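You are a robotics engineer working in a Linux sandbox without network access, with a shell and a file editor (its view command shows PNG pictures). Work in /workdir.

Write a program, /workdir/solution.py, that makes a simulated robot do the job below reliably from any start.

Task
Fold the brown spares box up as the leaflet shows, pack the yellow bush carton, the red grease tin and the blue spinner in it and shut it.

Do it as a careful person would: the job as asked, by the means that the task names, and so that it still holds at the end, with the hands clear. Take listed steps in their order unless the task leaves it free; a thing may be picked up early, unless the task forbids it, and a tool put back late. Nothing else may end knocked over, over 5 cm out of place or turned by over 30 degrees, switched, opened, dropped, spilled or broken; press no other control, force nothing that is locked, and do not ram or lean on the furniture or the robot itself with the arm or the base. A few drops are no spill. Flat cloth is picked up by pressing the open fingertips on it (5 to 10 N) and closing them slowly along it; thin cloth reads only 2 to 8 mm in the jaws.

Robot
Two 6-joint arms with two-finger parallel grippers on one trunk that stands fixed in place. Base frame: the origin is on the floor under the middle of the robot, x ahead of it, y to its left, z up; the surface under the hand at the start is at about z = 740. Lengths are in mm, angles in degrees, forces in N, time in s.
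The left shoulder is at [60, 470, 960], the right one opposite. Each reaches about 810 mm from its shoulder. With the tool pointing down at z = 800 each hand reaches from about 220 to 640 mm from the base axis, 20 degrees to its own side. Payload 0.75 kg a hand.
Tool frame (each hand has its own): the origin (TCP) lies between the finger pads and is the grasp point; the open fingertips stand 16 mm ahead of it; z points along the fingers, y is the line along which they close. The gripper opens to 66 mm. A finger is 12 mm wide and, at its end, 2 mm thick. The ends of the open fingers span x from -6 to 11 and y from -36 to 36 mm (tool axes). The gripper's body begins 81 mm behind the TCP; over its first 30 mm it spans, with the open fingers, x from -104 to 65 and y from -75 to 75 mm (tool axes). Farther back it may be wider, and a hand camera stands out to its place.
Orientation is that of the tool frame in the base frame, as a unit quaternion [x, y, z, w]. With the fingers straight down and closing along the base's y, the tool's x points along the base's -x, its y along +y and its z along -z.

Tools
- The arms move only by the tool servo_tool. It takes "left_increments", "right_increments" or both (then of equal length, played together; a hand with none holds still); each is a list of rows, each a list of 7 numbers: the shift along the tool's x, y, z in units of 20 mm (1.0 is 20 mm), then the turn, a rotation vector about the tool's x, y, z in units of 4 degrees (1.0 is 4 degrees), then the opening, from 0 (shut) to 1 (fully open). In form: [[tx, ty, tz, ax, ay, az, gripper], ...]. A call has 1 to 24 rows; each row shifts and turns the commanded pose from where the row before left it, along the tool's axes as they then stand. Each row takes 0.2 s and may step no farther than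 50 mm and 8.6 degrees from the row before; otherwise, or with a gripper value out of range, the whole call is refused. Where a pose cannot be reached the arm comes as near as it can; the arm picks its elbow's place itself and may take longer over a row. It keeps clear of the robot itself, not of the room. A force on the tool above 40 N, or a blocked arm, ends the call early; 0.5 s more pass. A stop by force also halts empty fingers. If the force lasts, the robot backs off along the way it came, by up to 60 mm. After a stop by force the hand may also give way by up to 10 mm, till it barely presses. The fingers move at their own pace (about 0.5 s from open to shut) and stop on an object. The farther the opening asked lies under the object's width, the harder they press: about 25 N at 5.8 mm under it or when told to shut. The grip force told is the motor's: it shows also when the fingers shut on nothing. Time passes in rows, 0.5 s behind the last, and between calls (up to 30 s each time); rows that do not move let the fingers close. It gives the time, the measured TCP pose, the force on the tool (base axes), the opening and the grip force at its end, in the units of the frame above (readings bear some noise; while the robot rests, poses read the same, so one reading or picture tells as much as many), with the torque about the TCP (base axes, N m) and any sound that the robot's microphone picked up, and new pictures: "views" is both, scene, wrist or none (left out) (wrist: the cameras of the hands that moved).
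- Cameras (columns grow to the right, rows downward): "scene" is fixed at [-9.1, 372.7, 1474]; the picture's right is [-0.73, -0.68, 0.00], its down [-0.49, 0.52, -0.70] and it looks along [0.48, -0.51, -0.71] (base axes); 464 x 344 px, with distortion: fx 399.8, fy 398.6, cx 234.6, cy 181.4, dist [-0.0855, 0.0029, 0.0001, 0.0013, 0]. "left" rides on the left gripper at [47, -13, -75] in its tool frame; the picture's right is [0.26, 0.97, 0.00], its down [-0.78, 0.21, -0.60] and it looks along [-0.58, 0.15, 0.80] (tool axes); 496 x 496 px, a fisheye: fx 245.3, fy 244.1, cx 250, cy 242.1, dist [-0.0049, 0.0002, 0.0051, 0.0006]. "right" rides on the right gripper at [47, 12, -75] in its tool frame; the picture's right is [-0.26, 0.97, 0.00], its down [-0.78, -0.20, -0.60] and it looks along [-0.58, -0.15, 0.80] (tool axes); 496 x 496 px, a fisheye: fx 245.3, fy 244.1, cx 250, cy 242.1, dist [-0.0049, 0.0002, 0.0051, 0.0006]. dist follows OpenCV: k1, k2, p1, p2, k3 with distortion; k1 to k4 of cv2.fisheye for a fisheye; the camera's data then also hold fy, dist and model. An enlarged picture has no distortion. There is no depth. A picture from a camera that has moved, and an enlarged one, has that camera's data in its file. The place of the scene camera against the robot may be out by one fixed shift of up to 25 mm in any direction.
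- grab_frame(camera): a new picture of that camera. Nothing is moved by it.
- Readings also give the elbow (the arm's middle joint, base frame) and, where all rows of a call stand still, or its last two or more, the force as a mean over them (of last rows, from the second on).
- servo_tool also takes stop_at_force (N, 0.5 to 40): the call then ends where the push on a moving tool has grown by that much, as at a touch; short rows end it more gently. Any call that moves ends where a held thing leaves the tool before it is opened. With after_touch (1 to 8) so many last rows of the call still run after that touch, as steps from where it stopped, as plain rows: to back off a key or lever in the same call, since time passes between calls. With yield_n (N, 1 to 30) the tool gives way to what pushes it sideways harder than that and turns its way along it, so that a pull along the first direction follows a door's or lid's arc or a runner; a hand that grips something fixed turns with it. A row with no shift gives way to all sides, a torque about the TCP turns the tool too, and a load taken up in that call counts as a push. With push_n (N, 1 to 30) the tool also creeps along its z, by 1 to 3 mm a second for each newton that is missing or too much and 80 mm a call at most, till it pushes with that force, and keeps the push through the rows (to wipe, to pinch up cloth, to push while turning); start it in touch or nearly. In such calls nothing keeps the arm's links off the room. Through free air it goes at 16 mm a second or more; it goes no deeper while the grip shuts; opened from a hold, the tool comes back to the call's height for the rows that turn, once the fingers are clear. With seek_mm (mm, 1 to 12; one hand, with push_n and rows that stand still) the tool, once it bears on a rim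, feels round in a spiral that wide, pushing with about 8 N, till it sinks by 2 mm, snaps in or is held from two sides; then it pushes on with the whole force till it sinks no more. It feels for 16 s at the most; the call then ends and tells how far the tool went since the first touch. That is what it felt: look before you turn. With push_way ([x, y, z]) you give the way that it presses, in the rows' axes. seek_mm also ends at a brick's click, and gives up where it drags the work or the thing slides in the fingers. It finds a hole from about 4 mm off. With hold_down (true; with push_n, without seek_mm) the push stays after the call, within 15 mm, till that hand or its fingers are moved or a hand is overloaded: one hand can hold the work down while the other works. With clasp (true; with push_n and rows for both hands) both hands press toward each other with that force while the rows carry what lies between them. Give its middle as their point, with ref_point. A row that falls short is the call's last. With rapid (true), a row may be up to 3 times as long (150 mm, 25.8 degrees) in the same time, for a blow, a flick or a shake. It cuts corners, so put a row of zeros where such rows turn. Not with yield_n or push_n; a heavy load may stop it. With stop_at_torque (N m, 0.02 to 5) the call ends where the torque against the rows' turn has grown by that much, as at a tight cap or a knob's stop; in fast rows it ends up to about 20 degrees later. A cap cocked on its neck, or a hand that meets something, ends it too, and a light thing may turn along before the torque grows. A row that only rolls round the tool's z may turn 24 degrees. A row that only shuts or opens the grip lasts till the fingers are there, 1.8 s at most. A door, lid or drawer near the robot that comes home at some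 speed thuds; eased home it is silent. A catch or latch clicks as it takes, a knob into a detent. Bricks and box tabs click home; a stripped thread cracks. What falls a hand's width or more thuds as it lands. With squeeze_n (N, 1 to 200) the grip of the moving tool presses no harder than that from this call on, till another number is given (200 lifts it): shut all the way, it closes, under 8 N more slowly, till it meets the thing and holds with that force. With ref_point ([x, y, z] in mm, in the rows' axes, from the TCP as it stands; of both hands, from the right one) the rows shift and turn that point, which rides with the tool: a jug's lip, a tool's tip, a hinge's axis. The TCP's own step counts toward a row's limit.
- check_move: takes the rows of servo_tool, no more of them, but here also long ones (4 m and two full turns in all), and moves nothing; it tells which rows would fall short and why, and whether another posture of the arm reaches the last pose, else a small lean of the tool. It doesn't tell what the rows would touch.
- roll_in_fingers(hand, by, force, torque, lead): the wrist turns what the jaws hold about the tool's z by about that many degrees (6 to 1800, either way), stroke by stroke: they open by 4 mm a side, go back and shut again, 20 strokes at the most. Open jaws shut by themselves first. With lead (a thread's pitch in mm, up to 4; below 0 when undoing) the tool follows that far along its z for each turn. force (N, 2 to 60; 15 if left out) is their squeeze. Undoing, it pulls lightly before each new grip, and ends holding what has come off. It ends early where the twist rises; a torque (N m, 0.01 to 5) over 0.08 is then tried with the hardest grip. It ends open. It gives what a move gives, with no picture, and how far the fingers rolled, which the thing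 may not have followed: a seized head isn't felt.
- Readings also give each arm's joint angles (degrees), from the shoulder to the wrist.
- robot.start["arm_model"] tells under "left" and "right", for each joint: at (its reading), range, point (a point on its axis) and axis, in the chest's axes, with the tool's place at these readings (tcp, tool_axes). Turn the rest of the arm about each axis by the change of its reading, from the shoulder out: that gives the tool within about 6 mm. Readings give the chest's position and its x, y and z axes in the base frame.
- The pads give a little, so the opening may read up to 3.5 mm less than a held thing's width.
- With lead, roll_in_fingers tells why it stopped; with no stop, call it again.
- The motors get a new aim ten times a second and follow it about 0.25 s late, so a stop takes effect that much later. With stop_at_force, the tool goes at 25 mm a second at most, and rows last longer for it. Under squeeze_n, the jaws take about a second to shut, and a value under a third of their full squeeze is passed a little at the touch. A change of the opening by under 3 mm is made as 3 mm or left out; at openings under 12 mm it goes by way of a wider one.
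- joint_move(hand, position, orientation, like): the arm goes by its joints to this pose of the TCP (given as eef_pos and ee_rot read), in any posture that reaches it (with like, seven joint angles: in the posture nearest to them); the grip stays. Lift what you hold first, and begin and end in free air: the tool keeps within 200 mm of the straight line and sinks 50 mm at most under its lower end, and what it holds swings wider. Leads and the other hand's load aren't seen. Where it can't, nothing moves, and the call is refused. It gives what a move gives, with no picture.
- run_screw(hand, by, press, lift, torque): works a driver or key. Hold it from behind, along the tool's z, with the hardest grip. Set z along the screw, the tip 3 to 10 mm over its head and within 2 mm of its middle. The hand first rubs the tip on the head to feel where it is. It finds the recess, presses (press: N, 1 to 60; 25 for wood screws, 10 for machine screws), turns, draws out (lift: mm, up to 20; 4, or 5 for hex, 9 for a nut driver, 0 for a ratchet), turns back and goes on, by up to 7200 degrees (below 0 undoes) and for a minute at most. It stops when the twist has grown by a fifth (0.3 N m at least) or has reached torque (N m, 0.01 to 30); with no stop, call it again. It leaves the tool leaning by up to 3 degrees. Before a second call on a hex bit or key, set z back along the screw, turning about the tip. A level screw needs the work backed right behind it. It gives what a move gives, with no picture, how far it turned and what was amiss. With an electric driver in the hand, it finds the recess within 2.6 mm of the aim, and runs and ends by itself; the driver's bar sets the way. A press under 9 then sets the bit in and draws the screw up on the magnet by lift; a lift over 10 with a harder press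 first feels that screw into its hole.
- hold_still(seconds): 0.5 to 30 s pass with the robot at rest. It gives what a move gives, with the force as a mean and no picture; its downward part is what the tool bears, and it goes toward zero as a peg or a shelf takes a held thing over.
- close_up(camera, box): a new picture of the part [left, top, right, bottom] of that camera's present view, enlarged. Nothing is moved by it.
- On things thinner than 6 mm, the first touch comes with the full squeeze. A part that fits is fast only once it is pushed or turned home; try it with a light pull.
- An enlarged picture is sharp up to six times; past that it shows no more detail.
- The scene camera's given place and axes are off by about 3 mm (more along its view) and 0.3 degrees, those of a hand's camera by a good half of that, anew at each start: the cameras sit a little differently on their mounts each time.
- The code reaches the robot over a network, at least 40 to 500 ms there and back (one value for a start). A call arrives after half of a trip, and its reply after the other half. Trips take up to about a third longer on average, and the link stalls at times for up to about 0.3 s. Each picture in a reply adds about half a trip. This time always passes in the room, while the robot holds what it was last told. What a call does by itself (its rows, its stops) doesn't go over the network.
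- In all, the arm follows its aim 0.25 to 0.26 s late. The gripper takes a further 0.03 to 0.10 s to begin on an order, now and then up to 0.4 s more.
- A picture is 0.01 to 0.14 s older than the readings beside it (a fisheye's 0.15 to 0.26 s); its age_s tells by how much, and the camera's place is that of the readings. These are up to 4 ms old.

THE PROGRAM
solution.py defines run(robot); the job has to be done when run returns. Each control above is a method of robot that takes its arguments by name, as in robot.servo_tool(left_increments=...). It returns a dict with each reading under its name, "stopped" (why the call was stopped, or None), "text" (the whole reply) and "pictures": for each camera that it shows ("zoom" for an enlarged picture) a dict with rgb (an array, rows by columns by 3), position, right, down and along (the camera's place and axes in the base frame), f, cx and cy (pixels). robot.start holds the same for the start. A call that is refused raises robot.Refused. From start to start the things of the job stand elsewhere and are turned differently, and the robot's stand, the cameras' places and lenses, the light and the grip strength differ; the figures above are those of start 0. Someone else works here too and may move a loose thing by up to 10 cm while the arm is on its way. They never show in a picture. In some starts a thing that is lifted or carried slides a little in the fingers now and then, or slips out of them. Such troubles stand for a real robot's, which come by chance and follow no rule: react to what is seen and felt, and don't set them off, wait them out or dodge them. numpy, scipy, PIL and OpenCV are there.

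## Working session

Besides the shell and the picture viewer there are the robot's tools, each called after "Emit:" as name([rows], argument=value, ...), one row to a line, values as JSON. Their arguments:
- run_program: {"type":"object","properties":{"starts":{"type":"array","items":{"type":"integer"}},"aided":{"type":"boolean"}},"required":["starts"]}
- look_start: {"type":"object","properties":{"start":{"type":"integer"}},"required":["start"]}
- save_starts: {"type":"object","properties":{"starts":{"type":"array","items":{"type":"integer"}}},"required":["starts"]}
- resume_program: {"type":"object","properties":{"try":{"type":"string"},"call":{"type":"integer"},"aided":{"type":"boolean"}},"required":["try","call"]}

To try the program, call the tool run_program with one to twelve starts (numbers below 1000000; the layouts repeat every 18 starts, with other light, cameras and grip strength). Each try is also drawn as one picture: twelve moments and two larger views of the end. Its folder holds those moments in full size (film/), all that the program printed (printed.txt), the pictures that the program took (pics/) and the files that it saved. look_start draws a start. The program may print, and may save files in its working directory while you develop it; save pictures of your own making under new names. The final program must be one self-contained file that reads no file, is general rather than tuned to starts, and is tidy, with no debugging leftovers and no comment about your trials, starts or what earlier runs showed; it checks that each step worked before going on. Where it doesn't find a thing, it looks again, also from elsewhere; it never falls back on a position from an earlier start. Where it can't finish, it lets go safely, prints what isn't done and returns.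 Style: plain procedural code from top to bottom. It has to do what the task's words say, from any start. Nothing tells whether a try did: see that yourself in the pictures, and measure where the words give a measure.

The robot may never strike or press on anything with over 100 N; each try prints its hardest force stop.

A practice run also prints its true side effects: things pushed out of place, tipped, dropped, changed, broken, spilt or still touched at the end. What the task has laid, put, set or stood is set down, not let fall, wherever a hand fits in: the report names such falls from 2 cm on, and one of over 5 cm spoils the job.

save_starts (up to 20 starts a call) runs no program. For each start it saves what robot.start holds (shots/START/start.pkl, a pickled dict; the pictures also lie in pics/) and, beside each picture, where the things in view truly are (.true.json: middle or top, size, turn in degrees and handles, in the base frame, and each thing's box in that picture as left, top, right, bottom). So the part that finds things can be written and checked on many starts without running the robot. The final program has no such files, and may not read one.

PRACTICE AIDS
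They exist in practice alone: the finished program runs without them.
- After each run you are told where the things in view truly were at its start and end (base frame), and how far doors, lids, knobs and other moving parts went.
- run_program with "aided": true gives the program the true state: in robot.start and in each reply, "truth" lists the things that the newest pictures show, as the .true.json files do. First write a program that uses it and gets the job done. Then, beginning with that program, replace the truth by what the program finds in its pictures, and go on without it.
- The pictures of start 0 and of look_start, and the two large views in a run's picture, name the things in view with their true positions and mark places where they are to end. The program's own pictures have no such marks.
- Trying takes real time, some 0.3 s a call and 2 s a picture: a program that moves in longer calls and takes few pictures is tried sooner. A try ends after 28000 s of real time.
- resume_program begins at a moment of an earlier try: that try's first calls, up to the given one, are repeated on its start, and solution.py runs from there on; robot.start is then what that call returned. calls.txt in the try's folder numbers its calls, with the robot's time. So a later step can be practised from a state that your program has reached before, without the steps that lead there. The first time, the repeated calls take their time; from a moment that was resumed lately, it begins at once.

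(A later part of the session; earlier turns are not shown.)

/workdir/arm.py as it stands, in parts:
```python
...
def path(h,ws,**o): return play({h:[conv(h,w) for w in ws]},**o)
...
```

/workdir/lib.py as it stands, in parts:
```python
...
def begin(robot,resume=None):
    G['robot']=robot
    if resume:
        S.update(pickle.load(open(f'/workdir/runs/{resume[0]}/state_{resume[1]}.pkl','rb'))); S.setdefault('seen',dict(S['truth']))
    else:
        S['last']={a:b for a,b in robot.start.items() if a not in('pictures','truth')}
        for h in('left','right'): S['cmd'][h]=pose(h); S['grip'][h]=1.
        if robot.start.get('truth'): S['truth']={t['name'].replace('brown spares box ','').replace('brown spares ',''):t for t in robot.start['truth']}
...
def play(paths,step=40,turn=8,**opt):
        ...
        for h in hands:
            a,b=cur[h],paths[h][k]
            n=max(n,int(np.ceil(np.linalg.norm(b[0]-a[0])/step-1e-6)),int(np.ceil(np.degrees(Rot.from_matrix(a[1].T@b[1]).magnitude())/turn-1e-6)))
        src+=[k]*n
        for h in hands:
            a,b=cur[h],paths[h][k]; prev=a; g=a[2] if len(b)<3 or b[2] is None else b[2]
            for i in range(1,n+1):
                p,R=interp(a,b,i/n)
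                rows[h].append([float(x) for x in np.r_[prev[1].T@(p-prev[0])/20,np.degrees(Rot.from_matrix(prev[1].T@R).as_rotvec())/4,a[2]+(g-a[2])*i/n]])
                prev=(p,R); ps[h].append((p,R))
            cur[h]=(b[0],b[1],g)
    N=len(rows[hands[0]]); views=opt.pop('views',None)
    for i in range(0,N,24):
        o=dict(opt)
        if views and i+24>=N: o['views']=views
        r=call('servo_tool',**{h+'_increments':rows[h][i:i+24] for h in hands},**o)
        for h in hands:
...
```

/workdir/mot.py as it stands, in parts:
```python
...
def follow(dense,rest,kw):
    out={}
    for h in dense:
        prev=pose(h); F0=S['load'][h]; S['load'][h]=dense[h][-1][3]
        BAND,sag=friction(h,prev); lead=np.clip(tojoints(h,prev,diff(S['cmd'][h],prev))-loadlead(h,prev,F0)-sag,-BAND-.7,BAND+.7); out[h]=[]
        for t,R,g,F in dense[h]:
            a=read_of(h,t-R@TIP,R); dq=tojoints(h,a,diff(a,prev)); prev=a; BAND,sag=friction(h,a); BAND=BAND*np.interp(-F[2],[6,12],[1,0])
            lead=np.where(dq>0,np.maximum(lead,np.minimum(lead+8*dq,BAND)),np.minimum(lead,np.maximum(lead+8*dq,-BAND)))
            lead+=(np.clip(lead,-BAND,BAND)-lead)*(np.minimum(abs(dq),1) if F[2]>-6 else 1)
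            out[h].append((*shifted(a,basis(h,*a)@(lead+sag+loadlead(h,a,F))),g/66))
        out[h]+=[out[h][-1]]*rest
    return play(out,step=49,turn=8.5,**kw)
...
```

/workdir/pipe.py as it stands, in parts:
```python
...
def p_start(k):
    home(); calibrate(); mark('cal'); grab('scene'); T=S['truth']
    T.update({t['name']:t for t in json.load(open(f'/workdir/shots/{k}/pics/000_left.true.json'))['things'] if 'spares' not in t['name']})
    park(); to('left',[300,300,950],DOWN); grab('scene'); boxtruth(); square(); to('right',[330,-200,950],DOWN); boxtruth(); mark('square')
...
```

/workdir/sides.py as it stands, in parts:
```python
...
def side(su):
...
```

```bash
cd /workdir && cat fold.py stage.py sides.py ears.py pipe.py front2.py; sed -n 1,12p front.py
```

```text
from mot import *
sin=lambda a:np.sin(np.radians(a)); cos=lambda a:np.cos(np.radians(a))
def across(out,spin,pitch):
    if abs(out[0])>.5: out=X
    """hand down, fingers closing along out; pitch leans it about that line"""
    return WR(rot(out,pitch)@rot(Z,spin)@DOWN)
def crack(h,root,out,r,d,spin,pitch=0,lean=45,sq=16,Fz=22,name='',dwell=0):
    R0=across(out,spin,pitch); root=W(*root,0); out=WR(np.array(out,float)); ax=np.cross(out,Z); dz=abs(R0[2,0])*5
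    inner=root-out*d+Z*(1.5+dz)
    def at(l,g,p): return p+rot(ax,l)@out*g/2,rot(ax,l)@R0
    g=min(r+d+4.5,66); c,R=at(-2.1,g,inner)
    to(h,c+Z*60,R,g); fine(h,c+Z*4,R,n=4); to(h,c,R,F=-Fz*Z,step=1.5); sg(h,'down')
    g1=r+d-.5; p=tip(h)[0]; to(h,p-out*(g-g1)/2,R,0,squeeze_n=sq,rest=3); sg(h,'pinch')
    g1=gap(h); inner=tip(h)[0]-rot(ax,-2)@out*g1/2; d=g1-r+.5
    for L in(np.arange(2,25,4),np.linspace(28,lean,4)):
        along(h,[(*at(l,d*cos(l)+np.sqrt(r*r-(d*sin(l+2))**2)-.5,inner),0) for l in L],rest=0); sg(h,'lean')
    if dwell: call('hold_still',seconds=dwell)
    p,R=tip(h); y=rot(ax,lean)@out; g=min(gap(h)+8,66)
    to(h,p+y*4+Z*2,R,g,F=0*Z); along(h,[(p+y*4-R[:,2]*25+Z*10,R),(p+Z*70,rot(ax,lean/2)@R0)]); sg(h,'off')
def hook(h,root,out,r,a0,a1,spin,pitch=0,dwell=20,lean=-8,g=36):
    R0=across(out,spin,pitch); root=W(*root,0); out=WR(np.array(out,float)); ax=np.cross(out,Z); R=rot(ax,lean)@R0; y=rot(ax,lean)@out
    deep=min(12,r*sin(a0)-3); up=rot(ax,lean-5)@Z
    def at(a):
        e=rot(ax,a)@out; n=rot(ax,a)@Z
        pad=root+e*r-n*1.5-up*deep if a<90+lean-5 else root+e*(r-deep)-n*(1.5+abs(R[2,0])*5*max(0,-cos(a)))
        return pad-y*g/2,R,g
    c=at(a0)[0]; to(h,c+out*6+Z*50,R,g); fine(h,c+out*5,R,tol=1.2); sg(h,'beside')
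    for A in(np.linspace(a0,70,8),np.linspace(76,115,6),np.linspace(120,a1,6)):
        along(h,[(*at(a),rot(ax,a)@Z*3.5+rot(ax,a)@out*(-2 if a<60 else 0)) for a in A]); sg(h,'fold')
    to(h,*at(a1)); sg(h,'fold')
    call('hold_still',seconds=dwell); sg(h,'held')
    along(h,[(*at(a),0*Z) for a in np.linspace(a1,70,8)]+[(at(70)[0]+Z*45,)]); sg(h,'off')
from fold import *
def facing(h,y):
    """hand down, closing along y, turned the way that keeps the wrist roll small"""
    c=[tool(-Z,s*np.array(y,float)) for s in(1,-1)]; want=rot(Z,-40 if h=='left' else 40)@DOWN
    return max(c,key=lambda R:R[:,1]@want[:,1])
def reach(h,p,R,lim=565):
    for a in np.arange(0,46,2.):
        c=min((rot(R[:,1],s*a)@R for s in(1,-1)),key=lambda Q:np.linalg.norm(p-216*Q[:,2]-SHOULDER[h]))
        if np.linalg.norm(p-216*c[:,2]-SHOULDER[h])<lim: return c,a
    return c,99
def park():
    T=S['truth']; b=T['black work board']['centre']; h='left'; xs=max(b[0]-120,300); ys=max(b[1]+390+45,290)
    for k,n in enumerate(('yellow bush carton','red grease tin','blue spinner')):
        t=T[n]; p=np.array(t['centre'],float)
        ys_=[rot(Z,t['yaw'])@Y] if k==0 else [X]
        R0=facing(h,ys_[0]); R,a=reach(h,p,R0); c=p-Z*5
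        to(h,c+Z*80,R,66); fine(h,c+Z*25,R,tol=2); to(h,c,R,step=10); grip(h,0,sq=8,rows=6); sg(h,'grip')
        d=np.array([xs,ys+80*(2-k),740+6.]); R2=facing(h,X)@R0.T@R
        along(h,[(c+Z*70,R),(d+Z*70,R2),(d+Z*10,R2)]); sg(h,'over'); to(h,d,R2,step=4); grip(h,66,rows=3); to(h,d+Z*70)
def drag(goal,yaw=0,F=10):
    h='right'; c=W(0,-75,1.5); R=WR(rot(Z,90)@DOWN)
    to(h,c+Z*60,R,66); fine(h,c+Z*5,R); to(h,c,R,F=-F*Z,step=2.5); sg(h,'press')
    Rg=rot(Z,yaw); g=np.array([*goal,749.5])+Rg@[0,-75,1.5]; d=unit(g-c)
    to(h,g,Rg@rot(Z,90)@DOWN,F=-F*Z+d*F*.4,step=12); sg(h,'dragged'); to(h,F=0*Z); to(h,g+Z*70)
def yaw(): return np.degrees(np.arctan2(S['box'][0][1,0],S['box'][0][0,0]))

MID=-75j
def slid(t,q,c,d,n=8):
    """box place t and heading q (complex) after its edge point c has been pushed by d"""
    for i in range(n):
        r=q*(c-MID); p=t+q*c; q=q*np.exp(1j*(np.conj(r)*d/n).imag/(155**2+abs(r)**2)); t=p+d/n-q*c
    return t,q
def square(goal=390+0j):
    h='right'
    for k in range(9):
        t=complex(*S['box'][1][:2]); q=np.exp(1j*np.radians(yaw())); log('box',S['box'][1],yaw()); e=goal-t
        if abs(e.real)<9 and e.imag<12 and abs(yaw())<2.5: return True
        cost=lambda t,q:(t-goal).real**2+((t-goal).imag*(.4 if (t-goal).imag<0 else 1))**2+(300*np.angle(q))**2
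        spots=[(-343j,1j)]+[(complex(s*u,v),-s) for s in(-1,1) for u,v in((120,-235),(130.8,-120),(132.3,-70),(132.3,-20),(132.3,40))]
        _,c,n,d=min(((cost(*slid(t,q,c,d)),c,n,d) for c,n in spots for a in np.radians(np.arange(-24,25,4)) for L in np.arange(8,141,6) for d in[q*n*np.exp(1j*a)*L]),key=lambda r:r[0])
        log('   push',c,np.round(d),'expect',np.round(slid(t,q,c,d)[0]),np.degrees(np.angle(slid(t,q,c,d)[1])))
        n=WR(np.array([n.real,n.imag,0.])); d=np.array([d.real,d.imag,0]); p=W(c.real,c.imag,0)
        R0=rot(np.cross(n,Z),5)@facing(h,n); y=R0[:,1]*np.sign(R0[:,1]@n); R,a=reach(h,p+y*33,R0,560); p=p+y*33+Z*(6*sin(a)-.4)
        to(h,p-n*14+Z*60,R,66); fine(h,p-n*14+Z*4,R,tol=1.2); along(h,[(p-n*12,R),(p-n*3,R)],step=3); sg(h,'down')
        for s in np.linspace(0,1,int(np.linalg.norm(d)/25)+2)[1:]: to(h,p+d*s,R,step=4); sg(h,'  pushed')
        along(h,[(p+d-n*6+Z*4,R),(p+d-n*8+Z*60,R)]); boxtruth()
from stage import *
def need(ok,why):
    if not ok: look(); raise RuntimeError(why)
def crack(h,root,out,r,spin,pitch=0,d=11,lean=34,sq=10,Fz=26,side=4):
    R0=across(out,spin,pitch); root=W(*root,0); out=WR(np.array(out,float)); ax=np.cross(out,Z); dz=5*sin(abs(pitch))
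    def pose_(l,g,p): return p+rot(ax,l)@out*g/2,rot(ax,l)@R0
    inner=root-out*d+Z*(1.5+dz); g=min(r+d+4.5,66); c,R=pose_(-1.7,g,inner); down=at(-out*g/2,-Fz*Z)
    to(h,c+Z*60,R,g); fine(h,c+Z*4,R,n=4); along(h,[(c,R),(c,R,None,down*.3),(c,R,None,down)],step=2); sg(h,'down')
    bias=0
    for k in range(4):
        p,Q=tip(h); y=Q[:,1]*np.sign(Q[:,1]@out); low=-y[2]*g; log('   outer tip low by',low)
        if abs(low-1.9)<.45: break
        bias+=np.degrees((low-1.9)/g)*.8; to(h,c,rot(ax,bias)@R)
    R=rot(ax,bias)@R
    g1=r+d-.5; inner=tip(h)[0]-y*g/2; c=pose_(-1.7,g1,inner)[0]
    to(h,c,R,0,down+six(-out*side*.8),squeeze_n=sq,rest=4); sg(h,'pinch')
    need(abs(gap(h)-g1)<6,'no pinch')
    g1=gap(h); inner=tip(h)[0]-y*g1/2; d=g1-r+.5
    k=lambda l:np.interp(l,[14,24],[1,.8])
    ws=[(*pose_(l,d*cos(l)+np.sqrt(r*r-(d*sin(l+2))**2)-.5,inner),0,down*k(l)+at(rot(ax,l)@out*g/2,rot(ax,l)@(Z*np.interp(l,[-2,12,25],[0,6,3])-out*side*k(l)))) for l in np.arange(2,lean+1,4)]
    for w in ws:
        along(h,[w],rest=0); sg(h,'lean')
        if gap(h)<r-1: break
    p,R=w[:2]; y=R[:,1]*np.sign(R[:,1]@out); w=(66-g1)/2+1; S['grip'][h]=1
    along(h,[(p+y*w,R,66,down*.3),(p+y*w+Z*3,R,66,0*Z),(p+y*w-R[:,2]*20+Z*10,R),(p+Z*60,R0)],squeeze_n=200); sg(h,'off')
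def sweep(h,root,out,r,a0,a1,spin,pitch=0,dwell=20,lean=1,g=60,P=5):
    R0=across(out,spin,pitch); root=W(*root,0); out=WR(np.array(out,float)); ax=np.cross(out,Z); R=rot(ax,-lean)@R0; y=rot(ax,-lean)@out
    deep=min(11,r*sin(a0)-3); up=rot(ax,-lean-5)@Z; dz=Z*6*sin(abs(pitch))
    def at(a):
        e=rot(ax,a)@out; n=rot(ax,a)@Z
        return root+(e*r-up*deep if a<85-lean else e*(r-deep))-n*1.5-y*g/2+dz,R,g
    c=at(a0)[0]; to(h,c+out*14+Z*25,R,g); fine(h,c+out*7,R,tol=1.2); to(h,c,R,step=3); sg(h,'beside')
    A=np.r_[a0,np.arange(a0,45,3),np.linspace(max(a0,45),a1,int((a1-max(a0,45))/6)+2)]
    along(h,[(*at(a),rot(ax,a)@(Z*3-out*np.interp(a,[30,60],[P,0]))) for a in A]); sg(h,'fold')
    if dwell:
        to(h,*at(a1)); sg(h,'fold'); [call('hold_still',seconds=min(30,dwell-t)) for t in range(0,dwell,30)]; sg(h,'held')
    along(h,[(*at(a),0*Z) for a in np.linspace(a1,70,8)]+[(at(70)[0]+Z*45,)]); sg(h,'off')
def release(h):
    to(h,F=0*Z); p,R=tip(h); to(h,p-R[:,2]*25+Z*50)
def side(su):
    name,root,spin,pitch,spot,tilt=('sF',(81.5,-55),90,22,(-35,50),30) if su>0 else('sN',(-81.5,-45),-90,8,(45,50),35)
    hold('left',*spot,WR(rot(X,-tilt)@DOWN),26); boxtruth()
    for k in range(3):
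        crack('right',root,su*X,50.8,spin,pitch=pitch); boxtruth()
        if now(name)>8: break
    need(now(name)>8,'flat'); pitch+=4*(su>0)
    sweep('right',root,su*X,50.8,now(name),120,spin,pitch=pitch,dwell=0,lean=8); boxtruth(); mark(); a1=146
    for k in range(2):
        sweep('right',root,su*X,50.8,now(name),a1,spin,pitch=pitch,dwell=12); boxtruth(); log('rest',now(name))
        if now(name)>84: break
        a1+=(88-now(name))/.6
    to('right',W(0,-150,150)); release('left'); boxtruth(); mark()
from sides import *
def nearer(h,p,R,deg):
    """R leaned by deg toward the shoulder"""
    return rot(np.cross(Z,SHOULDER[h]-p),deg)@R
def ear(h,su,sv,side,a0,a1,spin,dwell=20,rho=36,z=31):
    def at(a,s):
        up=np.array([su*cos(s),0,sin(s)]); n=np.array([-su*sin(s),0,cos(s)]); d=sv*Y*cos(a)+n*sin(a); m=n*cos(a)-sv*Y*sin(a)
        p=W(su*81.5,sv*83.5)+WR(up*z+d*rho); R=WR(tool(-up,m*su*np.sign(spin)))
        return p,nearer(h,p,R,3) if su>0 else R
    s=87.5; c,R=at(a0,side)[0],at(a0,s)[1]; to(h,c+Z*60,R,30); fine(h,c+Z*30,R,tol=2); fine(h,c,R,step=10,n=1); grip(h,0,sq=16,rows=5); sg(h,'grasp')
    along(h,[at(a,s) for a in np.linspace(a0,80,12)]); sg(h,'twist'); along(h,[at(a,s) for a in np.linspace(86,a1,9)]); sg(h,'twist')
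    call('hold_still',seconds=dwell); sg(h,'held')
    along(h,[at(a,s) for a in np.linspace(a1,88,8)]); grip(h,20,sq=200,rows=2); to(h,at(88,s)[0]+Z*60); sg(h,'off')
from front import *
def angs(): return now('fw'),now('top'),now('in')
def p_start(k):
    home(); calibrate(); mark('cal'); grab('scene'); T=S['truth']
    T.update({t['name']:t for t in json.load(open(f'/workdir/shots/{k}/pics/000_left.true.json'))['things'] if 'spares' not in t['name']})
    park(); to('left',[300,300,950],DOWN); grab('scene'); boxtruth(); square(); to('right',[330,-200,950],DOWN); boxtruth(); mark('square')
def p_ears():
    to('left',W(0,200,150),WR(DOWN)); hold('right',0,-62,WR(rot(X,38)@DOWN),26); boxtruth()
    ear('left',-1,1,now('sN'),now('eNF'),143,90,dwell=12); boxtruth(); ear('left',1,1,now('sF'),now('eFF'),143,-90,dwell=12); boxtruth(); mark('ears')
def p_front():
    release('right'); to('right',W(0,-150,170),WR(rot(X,20)@DOWN))
    for k in range(3):
        crack('left',(0,137.8),Y,56,0,d=4.5,lean=38); boxtruth()
        if now('in')>9: break
    to('left',W(0,230,90),WR(rot(X,-45)@DOWN)); hold('right',0,-30,WR(rot(X,38)@DOWN),26); boxtruth(); mark('cracked')
    raise_front('left',None); boxtruth(); mark('raised'); h='left'
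    push_over(h,angs()); to(h,W(-30,86,53),F=WR(-Z*32-Y*5),rest=3); sg(h); call('hold_still',seconds=12); sg(h,'held')
    to(h,F=0*Z); along(h,[(W(-30,95,66),),(W(-30,135,100),)]); sg(h,'off'); boxtruth(); mark('ironed')
from pipe import *
def tipup(h='right',v=-20,rise=20):
    s=now('sN'); p=W(-81.5-28*cos(s),v,28*sin(s)); R=WR(rot(Y,s-90)@rot(X,22)@rot(Z,90)@DOWN)
    to(h,p+Z*70,R,30); fine(h,p+Z*35,R,tol=2); fine(h,p,R,step=10,n=1); grip(h,0,sq=22,rows=5); sg(h,'grasp')
    Q=WR(rot(Y,-2)@rot(X,3.5))@S['box'][0].T
    to(h,p+Z*rise,Q@R,step=5,turn=1); sg(h,'lifted')
    return p,R
def raise2(h='left'):
    def at(a,rho,l,g=60,f=2):
        p,phi=chainpt(a,rho,2); return W(*(p-rot(X,-l)@Y*g/2)),WR(rot(X,-l)@DOWN),g,WR(rot(X,phi)@Z*f)
    R=WR(rot(X,-45)@DOWN); y=WR(rot(X,-45)@Y)*30
    to(h,W(0,215,50)-y,R,60); fine(h,W(0,210,4)-y,R,tol=1.5)
    p,Q=tipup(); look((0,150,10),40)
    to(h,W(0,176,4)-y,R,step=8); sg(h,'under')
    to('right',p,Q,step=5,turn=1); sg('right','set down'); grip('right',24,sq=200,rows=2); to('right',p+Z*60); boxtruth()
    hold('right',0,-30,WR(rot(X,38)@DOWN),26); boxtruth(); look((0,150,10),40); mark('under')
    for A in((8,14,22,32),(42,54,66),(76,86)):
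        along(h,[at((a,6,5),34,np.interp(a,[30,86],[45,5])) for a in A]); sg(h,'raise')
    call('hold_still',seconds=5)
    along(h,[at((a,0,0),34,np.interp(a,[30,86],[45,5]),f=0) for a in(75,60,45,38)]); p,R=tip(h); to(h,p-R[:,2]*40); sg(h,'off'); boxtruth(); mark('raised')
def roll2(h,a0):
    def at(a,rho,l=0,back=None,off=2.5,f=2.5):
        p,phi=chainpt(a,rho,off); g=min(60,back-p[1]) if back else 60
        return W(*(p+rot(X,-l)@Y*g/2)),WR(rot(X,-l)@DOWN),g,WR(rot(X,phi)@Z*f*np.array([0,phi<200,1]))
    c,R=at(a0,38,30,off=12)[:2]; to(h,c+WR(Y*40+Z*20),R,60); fine(h,c,R,tol=1.5); sg(h,'behind')
    along(h,[at((a,5,5),38,30-10*t) for t in np.linspace(0,1,5) for a in[a0[0]+(88-a0[0])*t]]); sg(h,'up')
    for t in(14,24,36,50,65,80,92):
        along(h,[at((90,t,12),np.interp(t,[30,90],[38,30]),np.interp(t,[14,80],[20,0]),f=3.5)]); sg(h,'over')
    mark('over')
    for A in(((22,28),(34,28)),((44,30),(54,32)),((62,34),)):
        along(h,[at((90,92,i),r,0,89,f=4) for i,r in A],squeeze_n=25); sg(h,'down')
    look((0,60,30),40); mark('down')
def seat(h='left'):
    R=WR(DOWN)
    def lean(l,z,F,**o):
        g=gap(h); to(h,W(*(np.array([0,88,z])-rot(X,-l)@Y*g/2)),WR(rot(X,-l)@DOWN),0,F*Z,rest=3,**o); sg(h,f'lean{l}')
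    to(h,W(0,76,14),R,0,-5*Z,rest=4,squeeze_n=200); sg(h,'pinch'); z=B(tip(h)[0])[2]
    for l in(3,6,9,12,15):
        lean(l,z,-5)
        if gap(h)<12: break
    lean(6,z,-5); lean(0,z,-5); mark('pinched')
    to(h,W(0,83.1,z),R,0,-5*Z,squeeze_n=9,rest=3); sg(h,'light')
    for F in(12,20,28): to(h,W(0,83.1,B(tip(h)[0])[2]-2),R,0,-F*Z,rest=2); sg(h,f'slide{F}')
    look((0,60,30),40); to(h,F=0*Z); grip(h,16,rows=3); sg(h,'open'); grip(h,30,sq=200,rows=3); sg(h,'open'); to(h,W(0,83,110),F=0*Z); sg(h,'off'); look((0,60,30),40); mark()
from ears import *
def lift(h,v0,sv,path,g=44,lean=5):
    out=WR(sv*Y); ax=np.cross(out,Z); R=rot(ax,-lean)@WR(DOWN); y=rot(ax,-lean)@out*g/2; c=W(0,v0,-1.2)-y
    to(h,c+out*8+Z*50,R,g); fine(h,c+out*8+Z*3,R); to(h,c+out*7-Z,R,step=2); sg(h,'down')
    along(h,[(c,R),(c,R,None,-out*5-Z*2)],step=2); sg(h,'push')
    along(h,[(c-out*d+Z*z,R,g,-out*P+Z*L) for d,z,P,L in path],rest=0,step=6); sg(h,'lift')
    p=tip(h)[0]; to(h,p+out*15+Z*15,F=0*Z); sg(h,'off')
FRONT=[(0,3,7,0),(2,14,9,-1),(8,30,12,-3),(14,40,12,-3.5),(22,47,9,-3),(30,52,6,-3)]
def chainpt(a,rho,off=0):
    """a point on the inner wall, rho from its crease and off from its middle plane to the outer side, and the wall's direction"""
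    d=lambda t:np.array([0,cos(t),sin(t)]); c=np.cumsum(a)
    return np.array([0,86.5,0])+d(c[0])*51.3+d(c[1])*6.8+d(c[2])*rho+d(c[2]-90)*off,c[2]
```

```bash
cd /workdir && cat model.py cal.py dev.py last.sh tile.py top.py; ls runs | tail -5; ls shots/11 shots/11/pics
```

```text
import numpy as np, cv2
from scipy.spatial.transform import Rotation as Rot
from dev import project
ZB=749.5; HT=1.5
def mirror(poly): return [(-u,v) for u,v in poly][::-1]
SIDE=[(81.5,-83.5),(132.3,-83.5),(132.3,83.5),(81.5,83.5)]
EARF=[(85,83.5),(130.8,83.5),(130.8,123),(120.8,143),(85,143)]
EARB=[(u,-v) for u,v in EARF][::-1]
WING=[(77.5,-294.5),(120,-278),(120,-192),(112,-175),(103,-161),(95,-151.5),(86,-146),(77.5,-144.5)]
# name: parent, hinge point, hinge axis, outline (counter-clockwise, flat blank)
PANELS={
 'base':(None,None,None,[(-81.5,-86.5),(81.5,-86.5),(81.5,86.5),(-81.5,86.5)]),
 'sideF':('base',(81.5,0),(0,-1),SIDE),'sideN':('base',(-81.5,0),(0,1),mirror(SIDE)),
 'earFF':('sideF',(0,83.5),(1,0),EARF),'earNF':('sideN',(0,83.5),(1,0),mirror(EARF)),
 'earFB':('sideF',(0,-83.5),(-1,0),EARB),'earNB':('sideN',(0,-83.5),(-1,0),mirror(EARB)),
 'front':('base',(0,86.5),(1,0),[(-81.5,86.5),(81.5,86.5),(83,93),(83,137.8),(-83,137.8),(-83,93)]),
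 'top':('front',(0,137.8),(1,0),[(-79,137.8),(79,137.8),(79,144.6),(-79,144.6)]),
 'inner':('top',(0,144.6),(1,0),[(-79,144.6),(79,144.6),(76,193.8),(62,193.8),(60,196.8),(30,196.8),(28,193.8),(-28,193.8),(-30,196.8),(-60,196.8),(-62,193.8),(-76,193.8)]),
 'back':('base',(0,-86.5),(-1,0),[(-81.5,-138),(81.5,-138),(81.5,-86.5),(-81.5,-86.5)]),
 'lid':('back',(0,-138),(-1,0),[(-77.5,-301),(77.5,-301),(77.5,-138),(-77.5,-138)]),
 'wingF':('lid',(77.5,0),(0,-1),WING),'wingN':('lid',(-77.5,0),(0,1),mirror(WING)),
 'tuck':('lid',(0,-301),(-1,0),[(-61,-343),(61,-343),(72,-301),(-72,-301)])}
SLOTS=[[(26.5,77.5),(26.5,82.3),(63,82.3),(63,77.5)]]; SLOTS.append(mirror(SLOTS[0]))
def frames(ang):
    F={}
    for n,(par,pt,ax,_) in PANELS.items():
        if par is None: F[n]=(np.eye(3),np.zeros(3)); continue
        r=Rot.from_rotvec(np.array([*ax,0.])*np.radians(ang.get(n,0))).as_matrix(); p=np.array([*pt,0.])
        R,t=F[par]; F[n]=(R@r,R@(p-r@p)+t)
    return F
def inside(poly,P):
    poly=np.array(poly,float); a=poly; b=np.roll(poly,-1,0); x=P[:,:1]; y=P[:,1:2]
    c=((a[:,1]>y)!=(b[:,1]>y))&(x<(b[:,0]-a[:,0])*(y-a[:,1])/(b[:,1]-a[:,1]+1e-12)+a[:,0])
    return c.sum(1)%2==1
def samples(step=5):
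    out=[]
    for n,(_,_,_,poly) in PANELS.items():
        for pl in [poly]+(SLOTS if n=='base' else []):
            pl=np.array(pl,float)
            for a,b in zip(pl,np.roll(pl,-1,0)):
                L=np.linalg.norm(b-a); k=int(L/step)
                if L<4: continue
                k=max(k,1); t=(b-a)/L
                for i in range(k):
                    p=a+(b-a)*(i+.5)/k; q=(p+np.array([t[1],-t[0]])*.7)[None]
                    crease=pl.shape[0]==len(poly) and np.allclose(pl,poly) and any(inside(P[3],q)[0] for m,P in PANELS.items() if m!=n)
                    out.append((n,p,t,crease))
    return out
SM=samples()
if __name__=='__main__':
    from PIL import Image
    im=np.array(Image.open('rect.png')); 
    for n,p,t,cr in SM:
        x=(p[0]/1.005+ (899-502)/3+17.3-150+150)*3; 
        x=(p[0]/1.005)*3+(899-502); y=646.5-p[1]/1.005*3
        cv2.circle(im,(int(x),int(y)),2,(0,0,255) if cr else (255,0,0),-1)
    Image.fromarray(np.rot90(im)).save('v.png')
import sys,pickle
from model import *
np.set_printoptions(precision=1, suppress=True, linewidth=200)
from PIL import Image
E_=[s for s in SM if not s[3]]
P0=np.array([[*s[1],HT] for s in E_]); N0=np.array([[s[2][1],-s[2][0],0] for s in E_])
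def fingermask(pic):
    g=cv2.GaussianBlur(pic['rgb'].astype(np.float32).max(2),(0,0),1); return g
def fit(pic,tcp,Rb,tb,x0=None,draw=None):
    rgb=pic['rgb'].astype(np.float32)
    L=cv2.GaussianBlur(rgb[...,0],(0,0),.7)
    W=P0@Rb.T+tb; WN=N0@Rb.T
    def cam(x):
        R=Rot.from_rotvec(np.radians(x[3:])).as_matrix(); c=dict(pic)
        c['position']=tcp+x[:3]+R@(pic['position']-tcp)
        for k in('right','down','along'): c[k]=R@pic[k]
        return c
    x=np.zeros(6) if x0 is None else x0.copy()
    for rng in (24,18,12,8,6,4,3,2,2):
        c=cam(x); q=project(c,W); t=project(c,W+np.cross([0,0,1],WN)*.5)-q; n=np.c_[t[:,1],-t[:,0]]; n/=np.linalg.norm(n,axis=1)[:,None]
        n*=np.sign(((project(c,W+WN*.5)-q)*n).sum(1))[:,None]
        s=np.arange(-rng-1,rng+1.01,.5); Q=(q[:,None]+n[:,None]*s[None,:,None]).astype(np.float32)
        pr=cv2.remap(L,Q[...,0],Q[...,1],cv2.INTER_LINEAR)
        g=(pr[:,:-4]-pr[:,4:]); ss=s[2:-2]; k=np.argmax(g*np.exp(-.5*(ss/rng)**2),1); i=np.arange(len(q))
        kk=np.clip(k,1,g.shape[1]-2); d=ss[kk]+.5*np.clip(.5*(g[i,kk-1]-g[i,kk+1])/(g[i,kk-1]-2*g[i,kk]+g[i,kk+1]-1e-6),-1,1)
        ok=(g[i,k]>15)&(np.linalg.norm(q-[pic['cx'],pic['cy']],axis=1)<250)&(q>3).all(1)&(q<492).all(1)&(pr[i,np.minimum(k+7,len(s)-1)]>38)
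        tgt=q+n*d[:,None]
        for it in range(4):
            f=lambda x:((project(cam(x),W)-tgt)*n).sum(1)[ok]
            r=f(x); J=np.stack([(f(x+e*.01)-r)/.01 for e in np.eye(6)],1); w=1/(1+(r/(rng/5))**2)**2
            x=x-np.linalg.solve((J.T*w)@J+np.eye(6)*1e-2,(J.T*w)@r)
    r=f(x)
    if draw is not None:
        im=pic['rgb'].copy()
        for p,o in zip(project(cam(x),W),ok):
            if 0<p[0]<495 and 0<p[1]<495: im[int(p[1]+.5),int(p[0]+.5)]=(0,255,0) if o else (255,0,0)
        draw.append(im)
    return x,(np.abs(r)<1).sum(),ok.sum(),np.median(np.abs(r))
def boxpose(T):
    c=np.array(T['box']['centre'],float); num=0;den=0
    A=[];B=[]
    for k,uv in(('box',(0,0)),('right side',(-107,0)),('left side',(107,0)),('front wall',(0,112.2)),('back wall',(0,-112.2)),('inner wall',(0,169.5)),('lid',(0,-219.5)),('lid flap',(0,-321.5)),('wall top',(0,141.2)),('right back ear',(-107.5,-111.5)),('left back ear',(107.5,-111.5))):
        if k in T: A.append(complex(*uv)); B.append(complex(*T[k]['centre'][:2]))
    A=np.array(A);B=np.array(B); z=np.sum((B-B.mean())*np.conj(A-A.mean())); z/=abs(z); t=B.mean()-z*A.mean()
    return Rot.from_rotvec([0,0,np.angle(z)]).as_matrix(),np.array([t.real,t.imag,ZB])
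if __name__=='__main__':
    data,T=pickle.load(open(sys.argv[1]+'/cal.pkl','rb')); Rb,tb=boxpose(T); ims=[]; out=[]
    for h,r,pic in data:
        tcp=np.array(r[h+'_eef_pos']); R=Rot.from_quat(r[h+'_ee_rot']).as_matrix()
        x,a,b,m=fit(pic,tcp,Rb,tb,draw=ims); out.append((h,r,x,a,b,m))
        print(h[0],x[:3],x[3:],'tool',R.T@x[:3],R.T@x[3:],a,b,round(m,2),np.array(r[h+'_joint angles'])[[0,1,3,4,5,6]].round())
    pickle.dump(out,open(sys.argv[1]+'/err.pkl','wb'))
    Image.fromarray(np.vstack([np.hstack(ims[i*3:i*3+3]) for i in range(2)])).save('v.png')
import numpy as np, cv2, pickle, json
from scipy.spatial.transform import Rotation as Rot
np.set_printoptions(precision=1, suppress=True, linewidth=160)
def project(pic,P):
    P=np.asarray(P,float); d=P-pic['position']
    x=d@np.asarray(pic['right']); y=d@np.asarray(pic['down']); z=d@np.asarray(pic['along'])
    m=pic.get('model'); f=pic['f']; fy=pic.get('fy',f)
    if m=='fisheye':
        r=np.hypot(x,y)+1e-9; t=np.arctan2(r,z); k=pic['dist']
        td=t*(1+k[0]*t**2+k[1]*t**4+k[2]*t**6+k[3]*t**8); a=x/r*td; b=y/r*td
    else:
        a=x/z; b=y/z
        if m=='radial':
            k=pic['dist']; r2=a*a+b*b; s=1+k[0]*r2+k[1]*r2**2+k[4]*r2**3
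            a,b=a*s+2*k[2]*a*b+k[3]*(r2+2*a*a), b*s+k[2]*(r2+2*b*b)+2*k[3]*a*b
    return np.stack([f*a+pic['cx'],fy*b+pic['cy']],-1)
def loadpic(path):
    from PIL import Image
    p=json.load(open(path+'.json')); p={k:(np.array(v) if isinstance(v,list) else v) for k,v in p.items()}
    p['rgb']=np.array(Image.open(path+'.png').convert('RGB')); return p
d=$(ls -d /workdir/runs/*/ | tail -1); echo $d; sed -E 's/(err \[[^]]*\]) \[[^]]*\]/\1/; s/ +/ /g' $d/log.txt | cut -c1-200 | tail -${1:-70}; n=${2:-9}; f=$(ls $d/pics/*${3:-zoom}.png 2>/dev/null| tail -$n); [ -n "$f" ] && python3 /workdir/tile.py 3 ${4:-1} $f; tail -5 $d/printed.txt | cut -c1-300
import sys, numpy as np
from PIL import Image, ImageDraw
def tile(files,out,cols=3,scale=1.0):
    ims=[Image.open(f).convert('RGB') for f in files]
    if scale!=1: ims=[i.resize((int(i.width*scale),int(i.height*scale)),Image.LANCZOS) for i in ims]
    w=max(i.width for i in ims); h=max(i.height for i in ims)
    rows=(len(ims)+cols-1)//cols
    o=Image.new('RGB',(w*min(cols,len(ims)),h*rows))
    for k,i in enumerate(ims):
        ImageDraw.Draw(i).text((3,3),files[k].split('/')[-1][:-4],fill=(255,255,0))
        o.paste(i,((k%cols)*w,(k//cols)*h))
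    o.save(out)
if __name__=='__main__':
    tile(sys.argv[3:],'/workdir/v.png',int(sys.argv[1]),float(sys.argv[2]))
import sys,pickle,json,glob
from dev import *
from PIL import Image, ImageDraw
def rect(pic,z=745,x=(150,720),y=(-60,560),s=.6):
    X,Y=np.meshgrid(np.arange(x[1],x[0],-1/s),np.arange(y[1],y[0],-1/s),indexing='ij')
    P=np.stack([X,Y,0*X+z],-1); q=project(pic,P).astype(np.float32)
    d=P-pic['position']; ok=(d@np.asarray(pic['along']))/np.linalg.norm(d,axis=-1)>.55
    return cv2.remap(pic['rgb'],q[...,0],q[...,1],cv2.INTER_LINEAR)*ok[...,None]
ims=[]
for k in map(int,sys.argv[1:]):
    im=Image.fromarray(rect(loadpic(f'shots/{k}/pics/000_left')).astype(np.uint8)); d=ImageDraw.Draw(im); d.text((2,2),str(k),fill=(255,255,0))
    for x in range(200,701,100):
        for y in range(0,501,100): d.ellipse([(560-y)*.6-1,(720-x)*.6-1,(560-y)*.6+1,(720-x)*.6+1],fill=(0,255,255) if (x,y)!=(400,300) else (255,0,0))
    ims.append(np.array(im))
Image.fromarray(np.vstack([np.hstack(ims[i:i+4]) for i in range(0,len(ims),4)])).save('v.png')
074_start11
075_start11
076_start11
077_start11
078_start11
shots/11:
pics
start.pkl

shots/11/pics:
000_left.json
000_left.png
000_left.true.json
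000_right.json
000_right.png
000_right.true.json
000_scene.json
000_scene.png
000_scene.true.json
```

```bash
cd /workdir && sed -i 's|(lead+sag+loadlead(h,a,F))),g/66))|(lead+sag+loadlead(h,a,F))),min(max(g/66,0),1)))|' mot.py && sed -i 's|a\[2\]+(g-a\[2\])\*i/n\]\])|np.clip(a[2]+(g-a[2])*i/n,0,1)]])|' lib.py && grep -n "np.clip(a\[2\]" lib.py | cut -c1-60; grep -c "min(max(g/66" mot.py
```

```text
49:                rows[h].append([float(x) for x in np.r_[p
1
```

Emit:
resume_program(try="075_start11", call=367, aided=true)

```text
start 11: the program ran to its end; ended at 1063 s after 77 calls; force stops 1, the hardest at 42 N; side effects: spares box front is still touched; spares box roll is still touched; picture: runs/079_start11/film.png
truly, at the start (base frame, mm): brown spares box middle [402.0, -103.0, 749.0], turned -180.0 degrees; yellow bush carton middle [435.0, 186.0, 758.0], turned -17.0 degrees; brown spares box inside top [402.0, -105.0, 751.0], turned -180.0 degrees; red grease tin middle [329.0, 254.0, 755.0], turned -84.0 degrees; blue spinner middle [360.0, 171.0, 758.0], turned -111.0 degrees; brown spares box right side middle [295.0, -103.0, 749.0], turned to -0.0 degrees (shut 90.0, open 0.0); black work board middle [402.0, -150.0, 744.0], turned -90.0 degrees; brown spares box right front ear middle [295.0, 9.0, 749.0], turned to -0.0 degrees (shut 90.0, open 0.0); brown spares box front wall middle [402.0, 9.0, 749.0], turned to -0.0 degrees (shut 90.0, open 0.0); brown spares box right back ear middle [295.0, -215.0, 749.0], turned to 0.0 degrees (shut 90.0, open 0.0); brown spares box back wall middle [402.0, -216.0, 749.0], turned to -0.0 degrees (shut 90.0, open 0.0); brown spares box wall top middle [402.0, 38.0, 749.0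], turned to 0.0 degrees (shut 90.0, open 0.0); brown spares box left side middle [509.0, -103.0, 749.0], turned to -0.0 degrees (shut 90.0, open 0.0); brown spares box inner wall middle [402.0, 66.0, 749.0], turned to 0.0 degrees (shut 90.0, open 0.0); brown spares box left front ear middle [509.0, 9.0, 749.0], turned to -0.0 degrees (shut 90.0, open 0.0); purple plug middle [493.0, 341.0, 746.0], turned 90.0 degrees
truly, at the end (base frame, mm): brown spares box middle [397.0, 4.0, 749.0], turned -178.0 degrees; yellow bush carton middle [296.0, 444.0, 750.0], turned -90.0 degrees; brown spares box inside top [397.0, 2.0, 751.0], turned -178.0 degrees; red grease tin middle [297.0, 372.0, 750.0], turned -80.0 degrees; blue spinner middle [298.0, 288.0, 750.0], turned -109.0 degrees; brown spares box wall top middle [393.0, 87.0, 801.0], turned to 80.1 degrees (shut 90.0, open 0.0); brown spares box front wall middle [393.0, 90.0, 775.0], turned to 89.5 degrees (shut 90.0, open 0.0); brown spares box inner wall middle [393.0, 83.0, 776.0], turned to 99.0 degrees (shut 90.0, open 0.0); brown spares box right front ear middle [341.0, 85.0, 775.0], turned to 89.6 degrees (shut 90.0, open 0.0); brown spares box lid flap middle [408.0, -261.0, 876.0], turned to 61.9 degrees (shut 90.0, open 0.0); brown spares box left side middle [477.0, 7.0, 775.0], turned to 91.4 degrees (shut 90.0, open 0.0); brown spares box right side middle [315.0, 0.0, 775.0], turned to 89.5 degrees (shut 90.0, open 0.0); brown spares box lid middle [405.0, -199.0, 808.0], turned to 25.2 degrees (shut 90.0, open 0.0); brown spares box left back ear middle [452.0, -78.0, 774.0], turned to 88.9 degrees (shut 90.0, open 0.0); brown spares box right back ear middle [347.0, -83.0, 775.0], turned to 87.4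 degrees (shut 90.0, open 0.0); brown spares box left lid wing middle [487.0, -186.0, 825.0], turned to 75.5 degrees (shut 90.0, open 0.0)
truly, parts that move: brown spares box right side turns from 90 (shut) to 0 (open) degrees: -0 at the start, -0 to 89.6 on the way, 89.5 at the end; brown spares box right front ear turns from 90 (shut) to 0 (open) degrees: -0 at the start, -0 to 90 on the way, 89.6 at the end; brown spares box front wall turns from 90 (shut) to 0 (open) degrees: -0 at the start, -0 to 90.5 on the way, 89.5 at the end; brown spares box right back ear turns from 90 (shut) to 0 (open) degrees: 0 at the start, 0 to 87.5 on the way, 87.4 at the end; brown spares box back wall turns from 90 (shut) to 0 (open) degrees: -0 at the start, -0 to 58.7 on the way, 18.1 at the end; brown spares box wall top turns from 90 (shut) to 0 (open) degrees: 0 at the start, 0 to 80.1 on the way, 80.1 at the end; brown spares box left side turns from 90 (shut) to 0 (open) degrees: -0 at the start, -0 to 91.5 on the way, 91.4 at the end; brown spares box inner wall turns from 90 (shut) to 0 (open) degrees: 0 at the start, 0 to 99.1 on the way, 99 at the end
```

```bash
cd /workdir && ./last.sh 70
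```

```text
/workdir/runs/079_start11/
368 sync r [ 78.4 -304.4 190.5] err [-0.4 -0.8 -4.9] F [13. -1. -3.] g 29.9 0.1 | box[-0. -0. 0.] y2 t0 bk=38 fw=90 in=99 eFB=89 wF=76 sF=92 tk=1 eNB=88 eNF=90 sN=90 top=80
372 astride r [ 78.4 -209.2 119. ] err [-0.4 0.4 -1.7] F [6. 0. 0.] g 65.9 0.0 | box[-0. -0. 0.] y2 t0 bk=38 fw=90 in=99 eFB=89 wF=76 sF=92 tk=1 eNB=88 eNF=90 sN=90 top=80
373 touch r [ 77.7 -208.3 119.9] err [-1.1 1.4 -0.8] F [-6. 1. -2.] g 49.4 2.8 | box[-0. -0. 0.] y2 t0 bk=38 fw=90 in=99 eFB=89 wF=77 sF=92 tk=5 eNB=88 eNF=90 sN=90 top=80
374 roll r [ 71.7 -207.4 121.6] err [-1. 1.2 -0.4] F [15. 4. -6.] g 45.0 9.4 | box[-0. -0. 0.] y2 t0 bk=38 fw=90 in=99 eFB=89 wF=94 sF=92 tk=1 eNB=88 eNF=90 sN=90 top=80
375 roll r [ 62.9 -209.3 121.5] err [ 2.4 -0.3 0. ] F [15. 3. -7.] g 42.2 16.3 | box[-1. -0. 0.] y1 t0 bk=39 fw=90 in=99 eFB=89 wF=106 sF=92 tk=1 eNB=88 eNF=90 sN=90 top=80
376 pinch r [ 62.3 -216.6 110.8] err [1.8 3.1 2.9] F [1. 2. 5.] g 41.9 25.2 | box[-1. -1. 0.] y1 t0 bk=27 fw=90 in=99 eFB=89 wF=106 sF=92 lid=11 tk=1 eNB=88 eNF=90 sN=90 top=80
377 held r [ 61.4 -217.7 109.7] err [0.9 2.1 1.8] F [1. 1. 5.] g 41.9 25.3 | box[-1. -1. 0.] y1 t0 bk=26 fw=90 in=99 eFB=89 wF=106 sF=92 lid=12 tk=1 eNB=88 eNF=90 sN=90 top=80
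378 off r [ 73.9 -300.7 193. ] err [-0.1 -0.5 -1.8] F [ 2. 1. -7.] g 62.9 0.0 | box[-1. -1. 0.] y1 t0 bk=37 fw=90 in=99 eFB=89 wF=76 sF=92 tk=1 eNB=88 eNF=90 sN=90 top=80
== mark 378 
379 sync r [-109.5 -326.1 179.3] err [ 0.5 -0.1 -0.6] F [ 8. -0. -2.] g 62.9 0.1 | box[ 0. -0. 0.] y1 t0 bk=37 fw=90 in=99 eFB=89 sF=92 tk=1 eNB=88 eNF=90 sN=90 top=80
383 astride r [-111.6 -231.8 106.7] err [-1.6 -1.7 -1.1] F [-6. -3. 4.] g 43.9 0.1 | box[ 0. -0. 0.] y1 t0 bk=37 fw=90 in=99 eFB=89 sF=92 tk=1 eNB=88 eNF=90 sN=90 top=80
387 grasp r [-110.2 -177.6 154.7] err [-0.2 -1.3 -0.8] F [ 6. 6. -0.] g 2.0 23.8 | box[ 0. -0. 0.] y1 t0 bk=58 fw=90 in=99 eFB=89 sF=92 lid=2 tk=1 eNB=88 eNF=90 sN=90 top=80
388 twist r [ -95.3 -152.7 169. ] err [-1.6 -0.8 -0.6] F [-5. -7. -2.] g 2.1 24.5 | box[ 0. -0. 0.] y1 t0 bk=58 fw=90 in=99 eFB=89 sF=92 lid=2 tk=1 eNB=88 eNF=90 wN=58 sN=90 top=80
389 twist r [ -58.1 -154.6 167.7] err [-1.5 0.1 -0.2] F [-9. -6. -3.] g 2.0 24.0 | box[ 0. -0. 0.] y1 t0 bk=58 fw=90 in=99 eFB=89 sF=91 lid=2 tk=1 eNB=88 eNF=90 wN=128 sN=90 top=80
390 held r [ -57.5 -154.1 168.1] err [-0.9 0.6 0.2] F [-7. -5. -2.] g 2.0 24.1 | box[ 0. -0. 0.] y1 t0 bk=59 fw=90 in=99 eFB=89 sF=91 lid=2 tk=1 eNB=88 eNF=90 wN=129 sN=90 top=80
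393 off r [ -92.3 -239.7 236.5] err [ 0.1 -0.7 1. ] F [-0. 1. -7.] g 30.0 0.2 | box[ 0. -0. 0.] y1 t0 bk=38 fw=90 in=99 eFB=89 sF=91 tk=1 eNB=88 eNF=90 wN=76 sN=90 top=80
394 sync r [ -78.3 -307.1 192.8] err [ 0.5 -0.2 1.2] F [2. 1. 3.] g 30.0 0.1 | box[ 0. -0. 0.] y1 t0 bk=38 fw=90 in=99 eFB=89 sF=91 tk=1 eNB=88 eNF=90 wN=76 sN=90 top=80
401 astride r [ -79.7 -211.6 117.8] err [-0.9 0.2 -0.7] F [ 1. -1. 0.] g 66.0 0.0 | box[ 0. -0. 0.] y1 t0 bk=38 fw=90 in=99 eFB=89 sF=91 tk=1 eNB=88 eNF=90 wN=76 sN=90 top=80
 >> 402 stopped in row 3 (right hand): the held thing left the tool; the commanded pose is now the measured one
404 touch r [ -79.1 -211.2 118. ] err [-0.3 0.5 -0.5] F [ 6. 3. -5.] g 49.0 20.3 | box[ 0. -0. 0.] y1 t0 bk=34 fw=90 in=99 eFB=89 sF=91 lid=5 tk=4 eNB=88 eNF=90 wN=80 sN=90 top=80
405 roll r [ -74.8 -210.9 118.6] err [-2.1 -0.3 -1.3] F [-9. -3. 4.] g 45.2 11.1 | box[0. 1. 0.] y1 t0 bk=33 fw=90 in=99 eFB=89 sF=91 lid=6 tk=1 eNB=88 eNF=90 wN=93 sN=90 top=80
406 roll r [ -68.3 -211.2 117.2] err [-7.8 -0.1 -2.1] F [-11. -6. 5.] g 42.2 15.8 | box[0. 1. 0.] y1 t0 bk=30 fw=90 in=99 eFB=89 sF=91 lid=8 tk=1 eNB=88 eNF=90 wN=106 sN=90 top=80
407 pinch r [ -66.5 -217. 104.4] err [-6. 4.6 -1.2] F [-4. 0. 7.] g 42.0 25.3 | box[0. 2. 0.] y1 t0 bk=16 fw=90 in=99 eFB=89 sF=91 lid=23 tk=1 eNB=88 eNF=90 wN=106 sN=90 top=80
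408 held r [ -65.3 -217.7 103.6] err [-4.8 4. -1.9] F [-2. 1. 5.] g 41.9 25.2 | box[0. 2. 0.] y2 t0 bk=15 fw=90 in=99 eFB=89 sF=91 lid=23 tk=1 eNB=88 eNF=90 wN=106 sN=90 top=80
409 off r [ -77.3 -302.9 189.5] err [-3.3 0.6 -1.6] F [ 1. 1. -6.] g 62.9 0.2 | box[0. 2. 0.] y2 t0 bk=27 fw=90 in=99 eFB=89 sF=91 tk=1 eNB=88 eNF=90 wN=76 sN=90 top=80
417 hold l [-0.6 86.4 52.4] err [0.3 0.3 0. ] F [ 2. -1. 25.] g 0.0 20.8 | box[-0. 0. 0.] y2 t0 bk=27 fw=90 in=99 eFB=89 sF=91 lid=9 tk=1 eNB=87 eNF=90 wN=76 sN=90 top=80
== mark 417 
418 sync r [ -25.8 -378.8 149.2] err [-2.5 0.2 -0.2] F [-5. 2. 3.] g 62.9 0.0 | box[-0. 0. 0.] y2 t0 bk=27 fw=90 in=99 eFB=89 sF=91 lid=9 tk=1 eNB=87 eNF=90 wN=76 sN=90 top=80
423 grasp r [ -0.5 -302.3 107.6] err [-0.5 -0.1 -1. ] F [-5. -0. 2.] g 0.0 20.5 | box[-0. 0. 0.] y2 t0 fw=90 in=99 eFB=89 wF=76 sF=91 lid=9 tk=1 eNB=87 eNF=90 wN=76 sN=90 top=80
424 twist r [ 0.5 -271.8 123.5] err [ 0.5 -1.2 1.6] F [ -8. -10. 4.] g 0.0 20.3 | box[-0. 0. 0.] y2 t0 fw=90 in=99 eFB=89 wF=76 sF=91 lid=57 tk=4 eNF=90 wN=76 sN=90 top=80
 >> 425 stopped in row 8 (right hand): the force on the tool passed its limit at 42 N (the readings are from after the stop); the commanded pose is now the measured one
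426 twist r [ 5.2 -278.6 125. ] err [ 5.2 -24.3 20.8] F [10. 8. -2.] g 0.0 0.0 | box[1. 1. 0.] y3 t0 fw=90 in=99 eFB=89 wF=76 sF=91 lid=50 tk=102 eNF=90 wN=76 sN=90 top=80
427 held r [ 4.6 -278.9 125.3] err [ 4.6 -24.6 21.1] F [ 8. 7. -2.] g 0.0 0.2 | box[1. 1. 0.] y2 t0 fw=90 in=99 eFB=89 wF=76 sF=91 lid=50 tk=101 eNF=90 wN=76 sN=90 top=80
430 off r [ -22.1 -239.7 182.2] err [-4.2 3.4 0.8] F [ 1. 0. -7.] g 30.0 0.0 | box[1. 1. 0.] y2 t0 fw=90 in=99 eFB=89 wF=76 sF=91 lid=23 tk=62 eNB=87 eNF=90 wN=76 sN=90 top=80
== mark 430 
435 beside r [ -1.6 -308.8 75. ] err [-1.6 0.9 0. ] F [-8. 1. 5.] g 56.0 0.0 | box[-0. 0. 0.] y2 t0 fw=90 in=99 eFB=89 wF=76 sF=91 lid=23 tk=62 eNF=90 wN=76 sN=90 top=80
436 push r [ 0.2 -286.1 71.6] err [0.2 2.1 1.5] F [-4. -1. 4.] g 56.0 0.4 | box[-0. 0. 0.] y2 t0 fw=90 in=99 eFB=89 wF=76 sF=91 lid=23 tk=86 eNF=90 wN=76 sN=90 top=80
437 push r [ -2.9 -270.2 71.8] err [-2.9 2.8 0.2] F [ 6. -2. -8.] g 40.0 0.1 | box[1. 0. 0.] y2 t0 bk=10 fw=90 in=99 wF=76 sF=91 lid=25 tk=62 eNF=90 wN=76 sN=90 top=80
438 push r [ -3.6 -253.8 68. ] err [-3.6 3.6 -0.1] F [-6. -1. 6.] g 29.1 0.0 | box[1. 0. 0.] y2 t0 bk=10 fw=90 in=99 wF=76 sF=91 lid=25 tk=62 eNF=90 wN=76 sN=90 top=80
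439 push r [ -2.8 -241.5 60.6] err [-2.8 3.3 -0.8] F [-6. -1. 6.] g 23.1 0.0 | box[1. 0. 0.] y2 t0 bk=11 fw=90 in=99 wF=76 sF=91 lid=25 tk=62 eNF=90 wN=76 sN=90 top=80
 !! hands 326 low 12 platform-x 345
440 pinch r [ -3.4 -244. 51.5] err [-3.4 3.9 -0.5] F [-6. 0. 4.] g 2.2 0.0 | box[1. 0. 0.] y2 t0 bk=11 fw=90 in=99 wF=76 sF=91 lid=25 tk=62 eNF=90 wN=76 sN=90 top=80
441 held r [ -2.3 -244. 51.6] err [-2.3 3.8 -0.3] F [-4. 0. 3.] g 2.2 0.0 | box[1. 0. 0.] y2 t0 bk=11 fw=90 in=99 wF=76 sF=91 lid=25 tk=62 eNF=90 wN=76 sN=90 top=80
443 off r [ -2.3 -352.4 108.1] err [-2.3 2.3 -0.3] F [-2. 0. -7.] g 61.6 0.1 | box[1. 0. 0.] y2 t0 fw=90 in=99 eFB=89 wF=76 sF=91 lid=25 tk=62 eNB=87 eNF=90 wN=76 sN=90 top=80
== mark 444 
```

```bash
cd /workdir && cat > solution.py <<'EOF'
import sys,os; sys.path.insert(0,'/workdir')
from back import *
@guarded
def run(robot):
    k=int(os.getcwd().split('start')[-1]); begin(robot); G['strict']=0
    p_start(k%18); side(-1)
EOF
```

```text
(no output)
```

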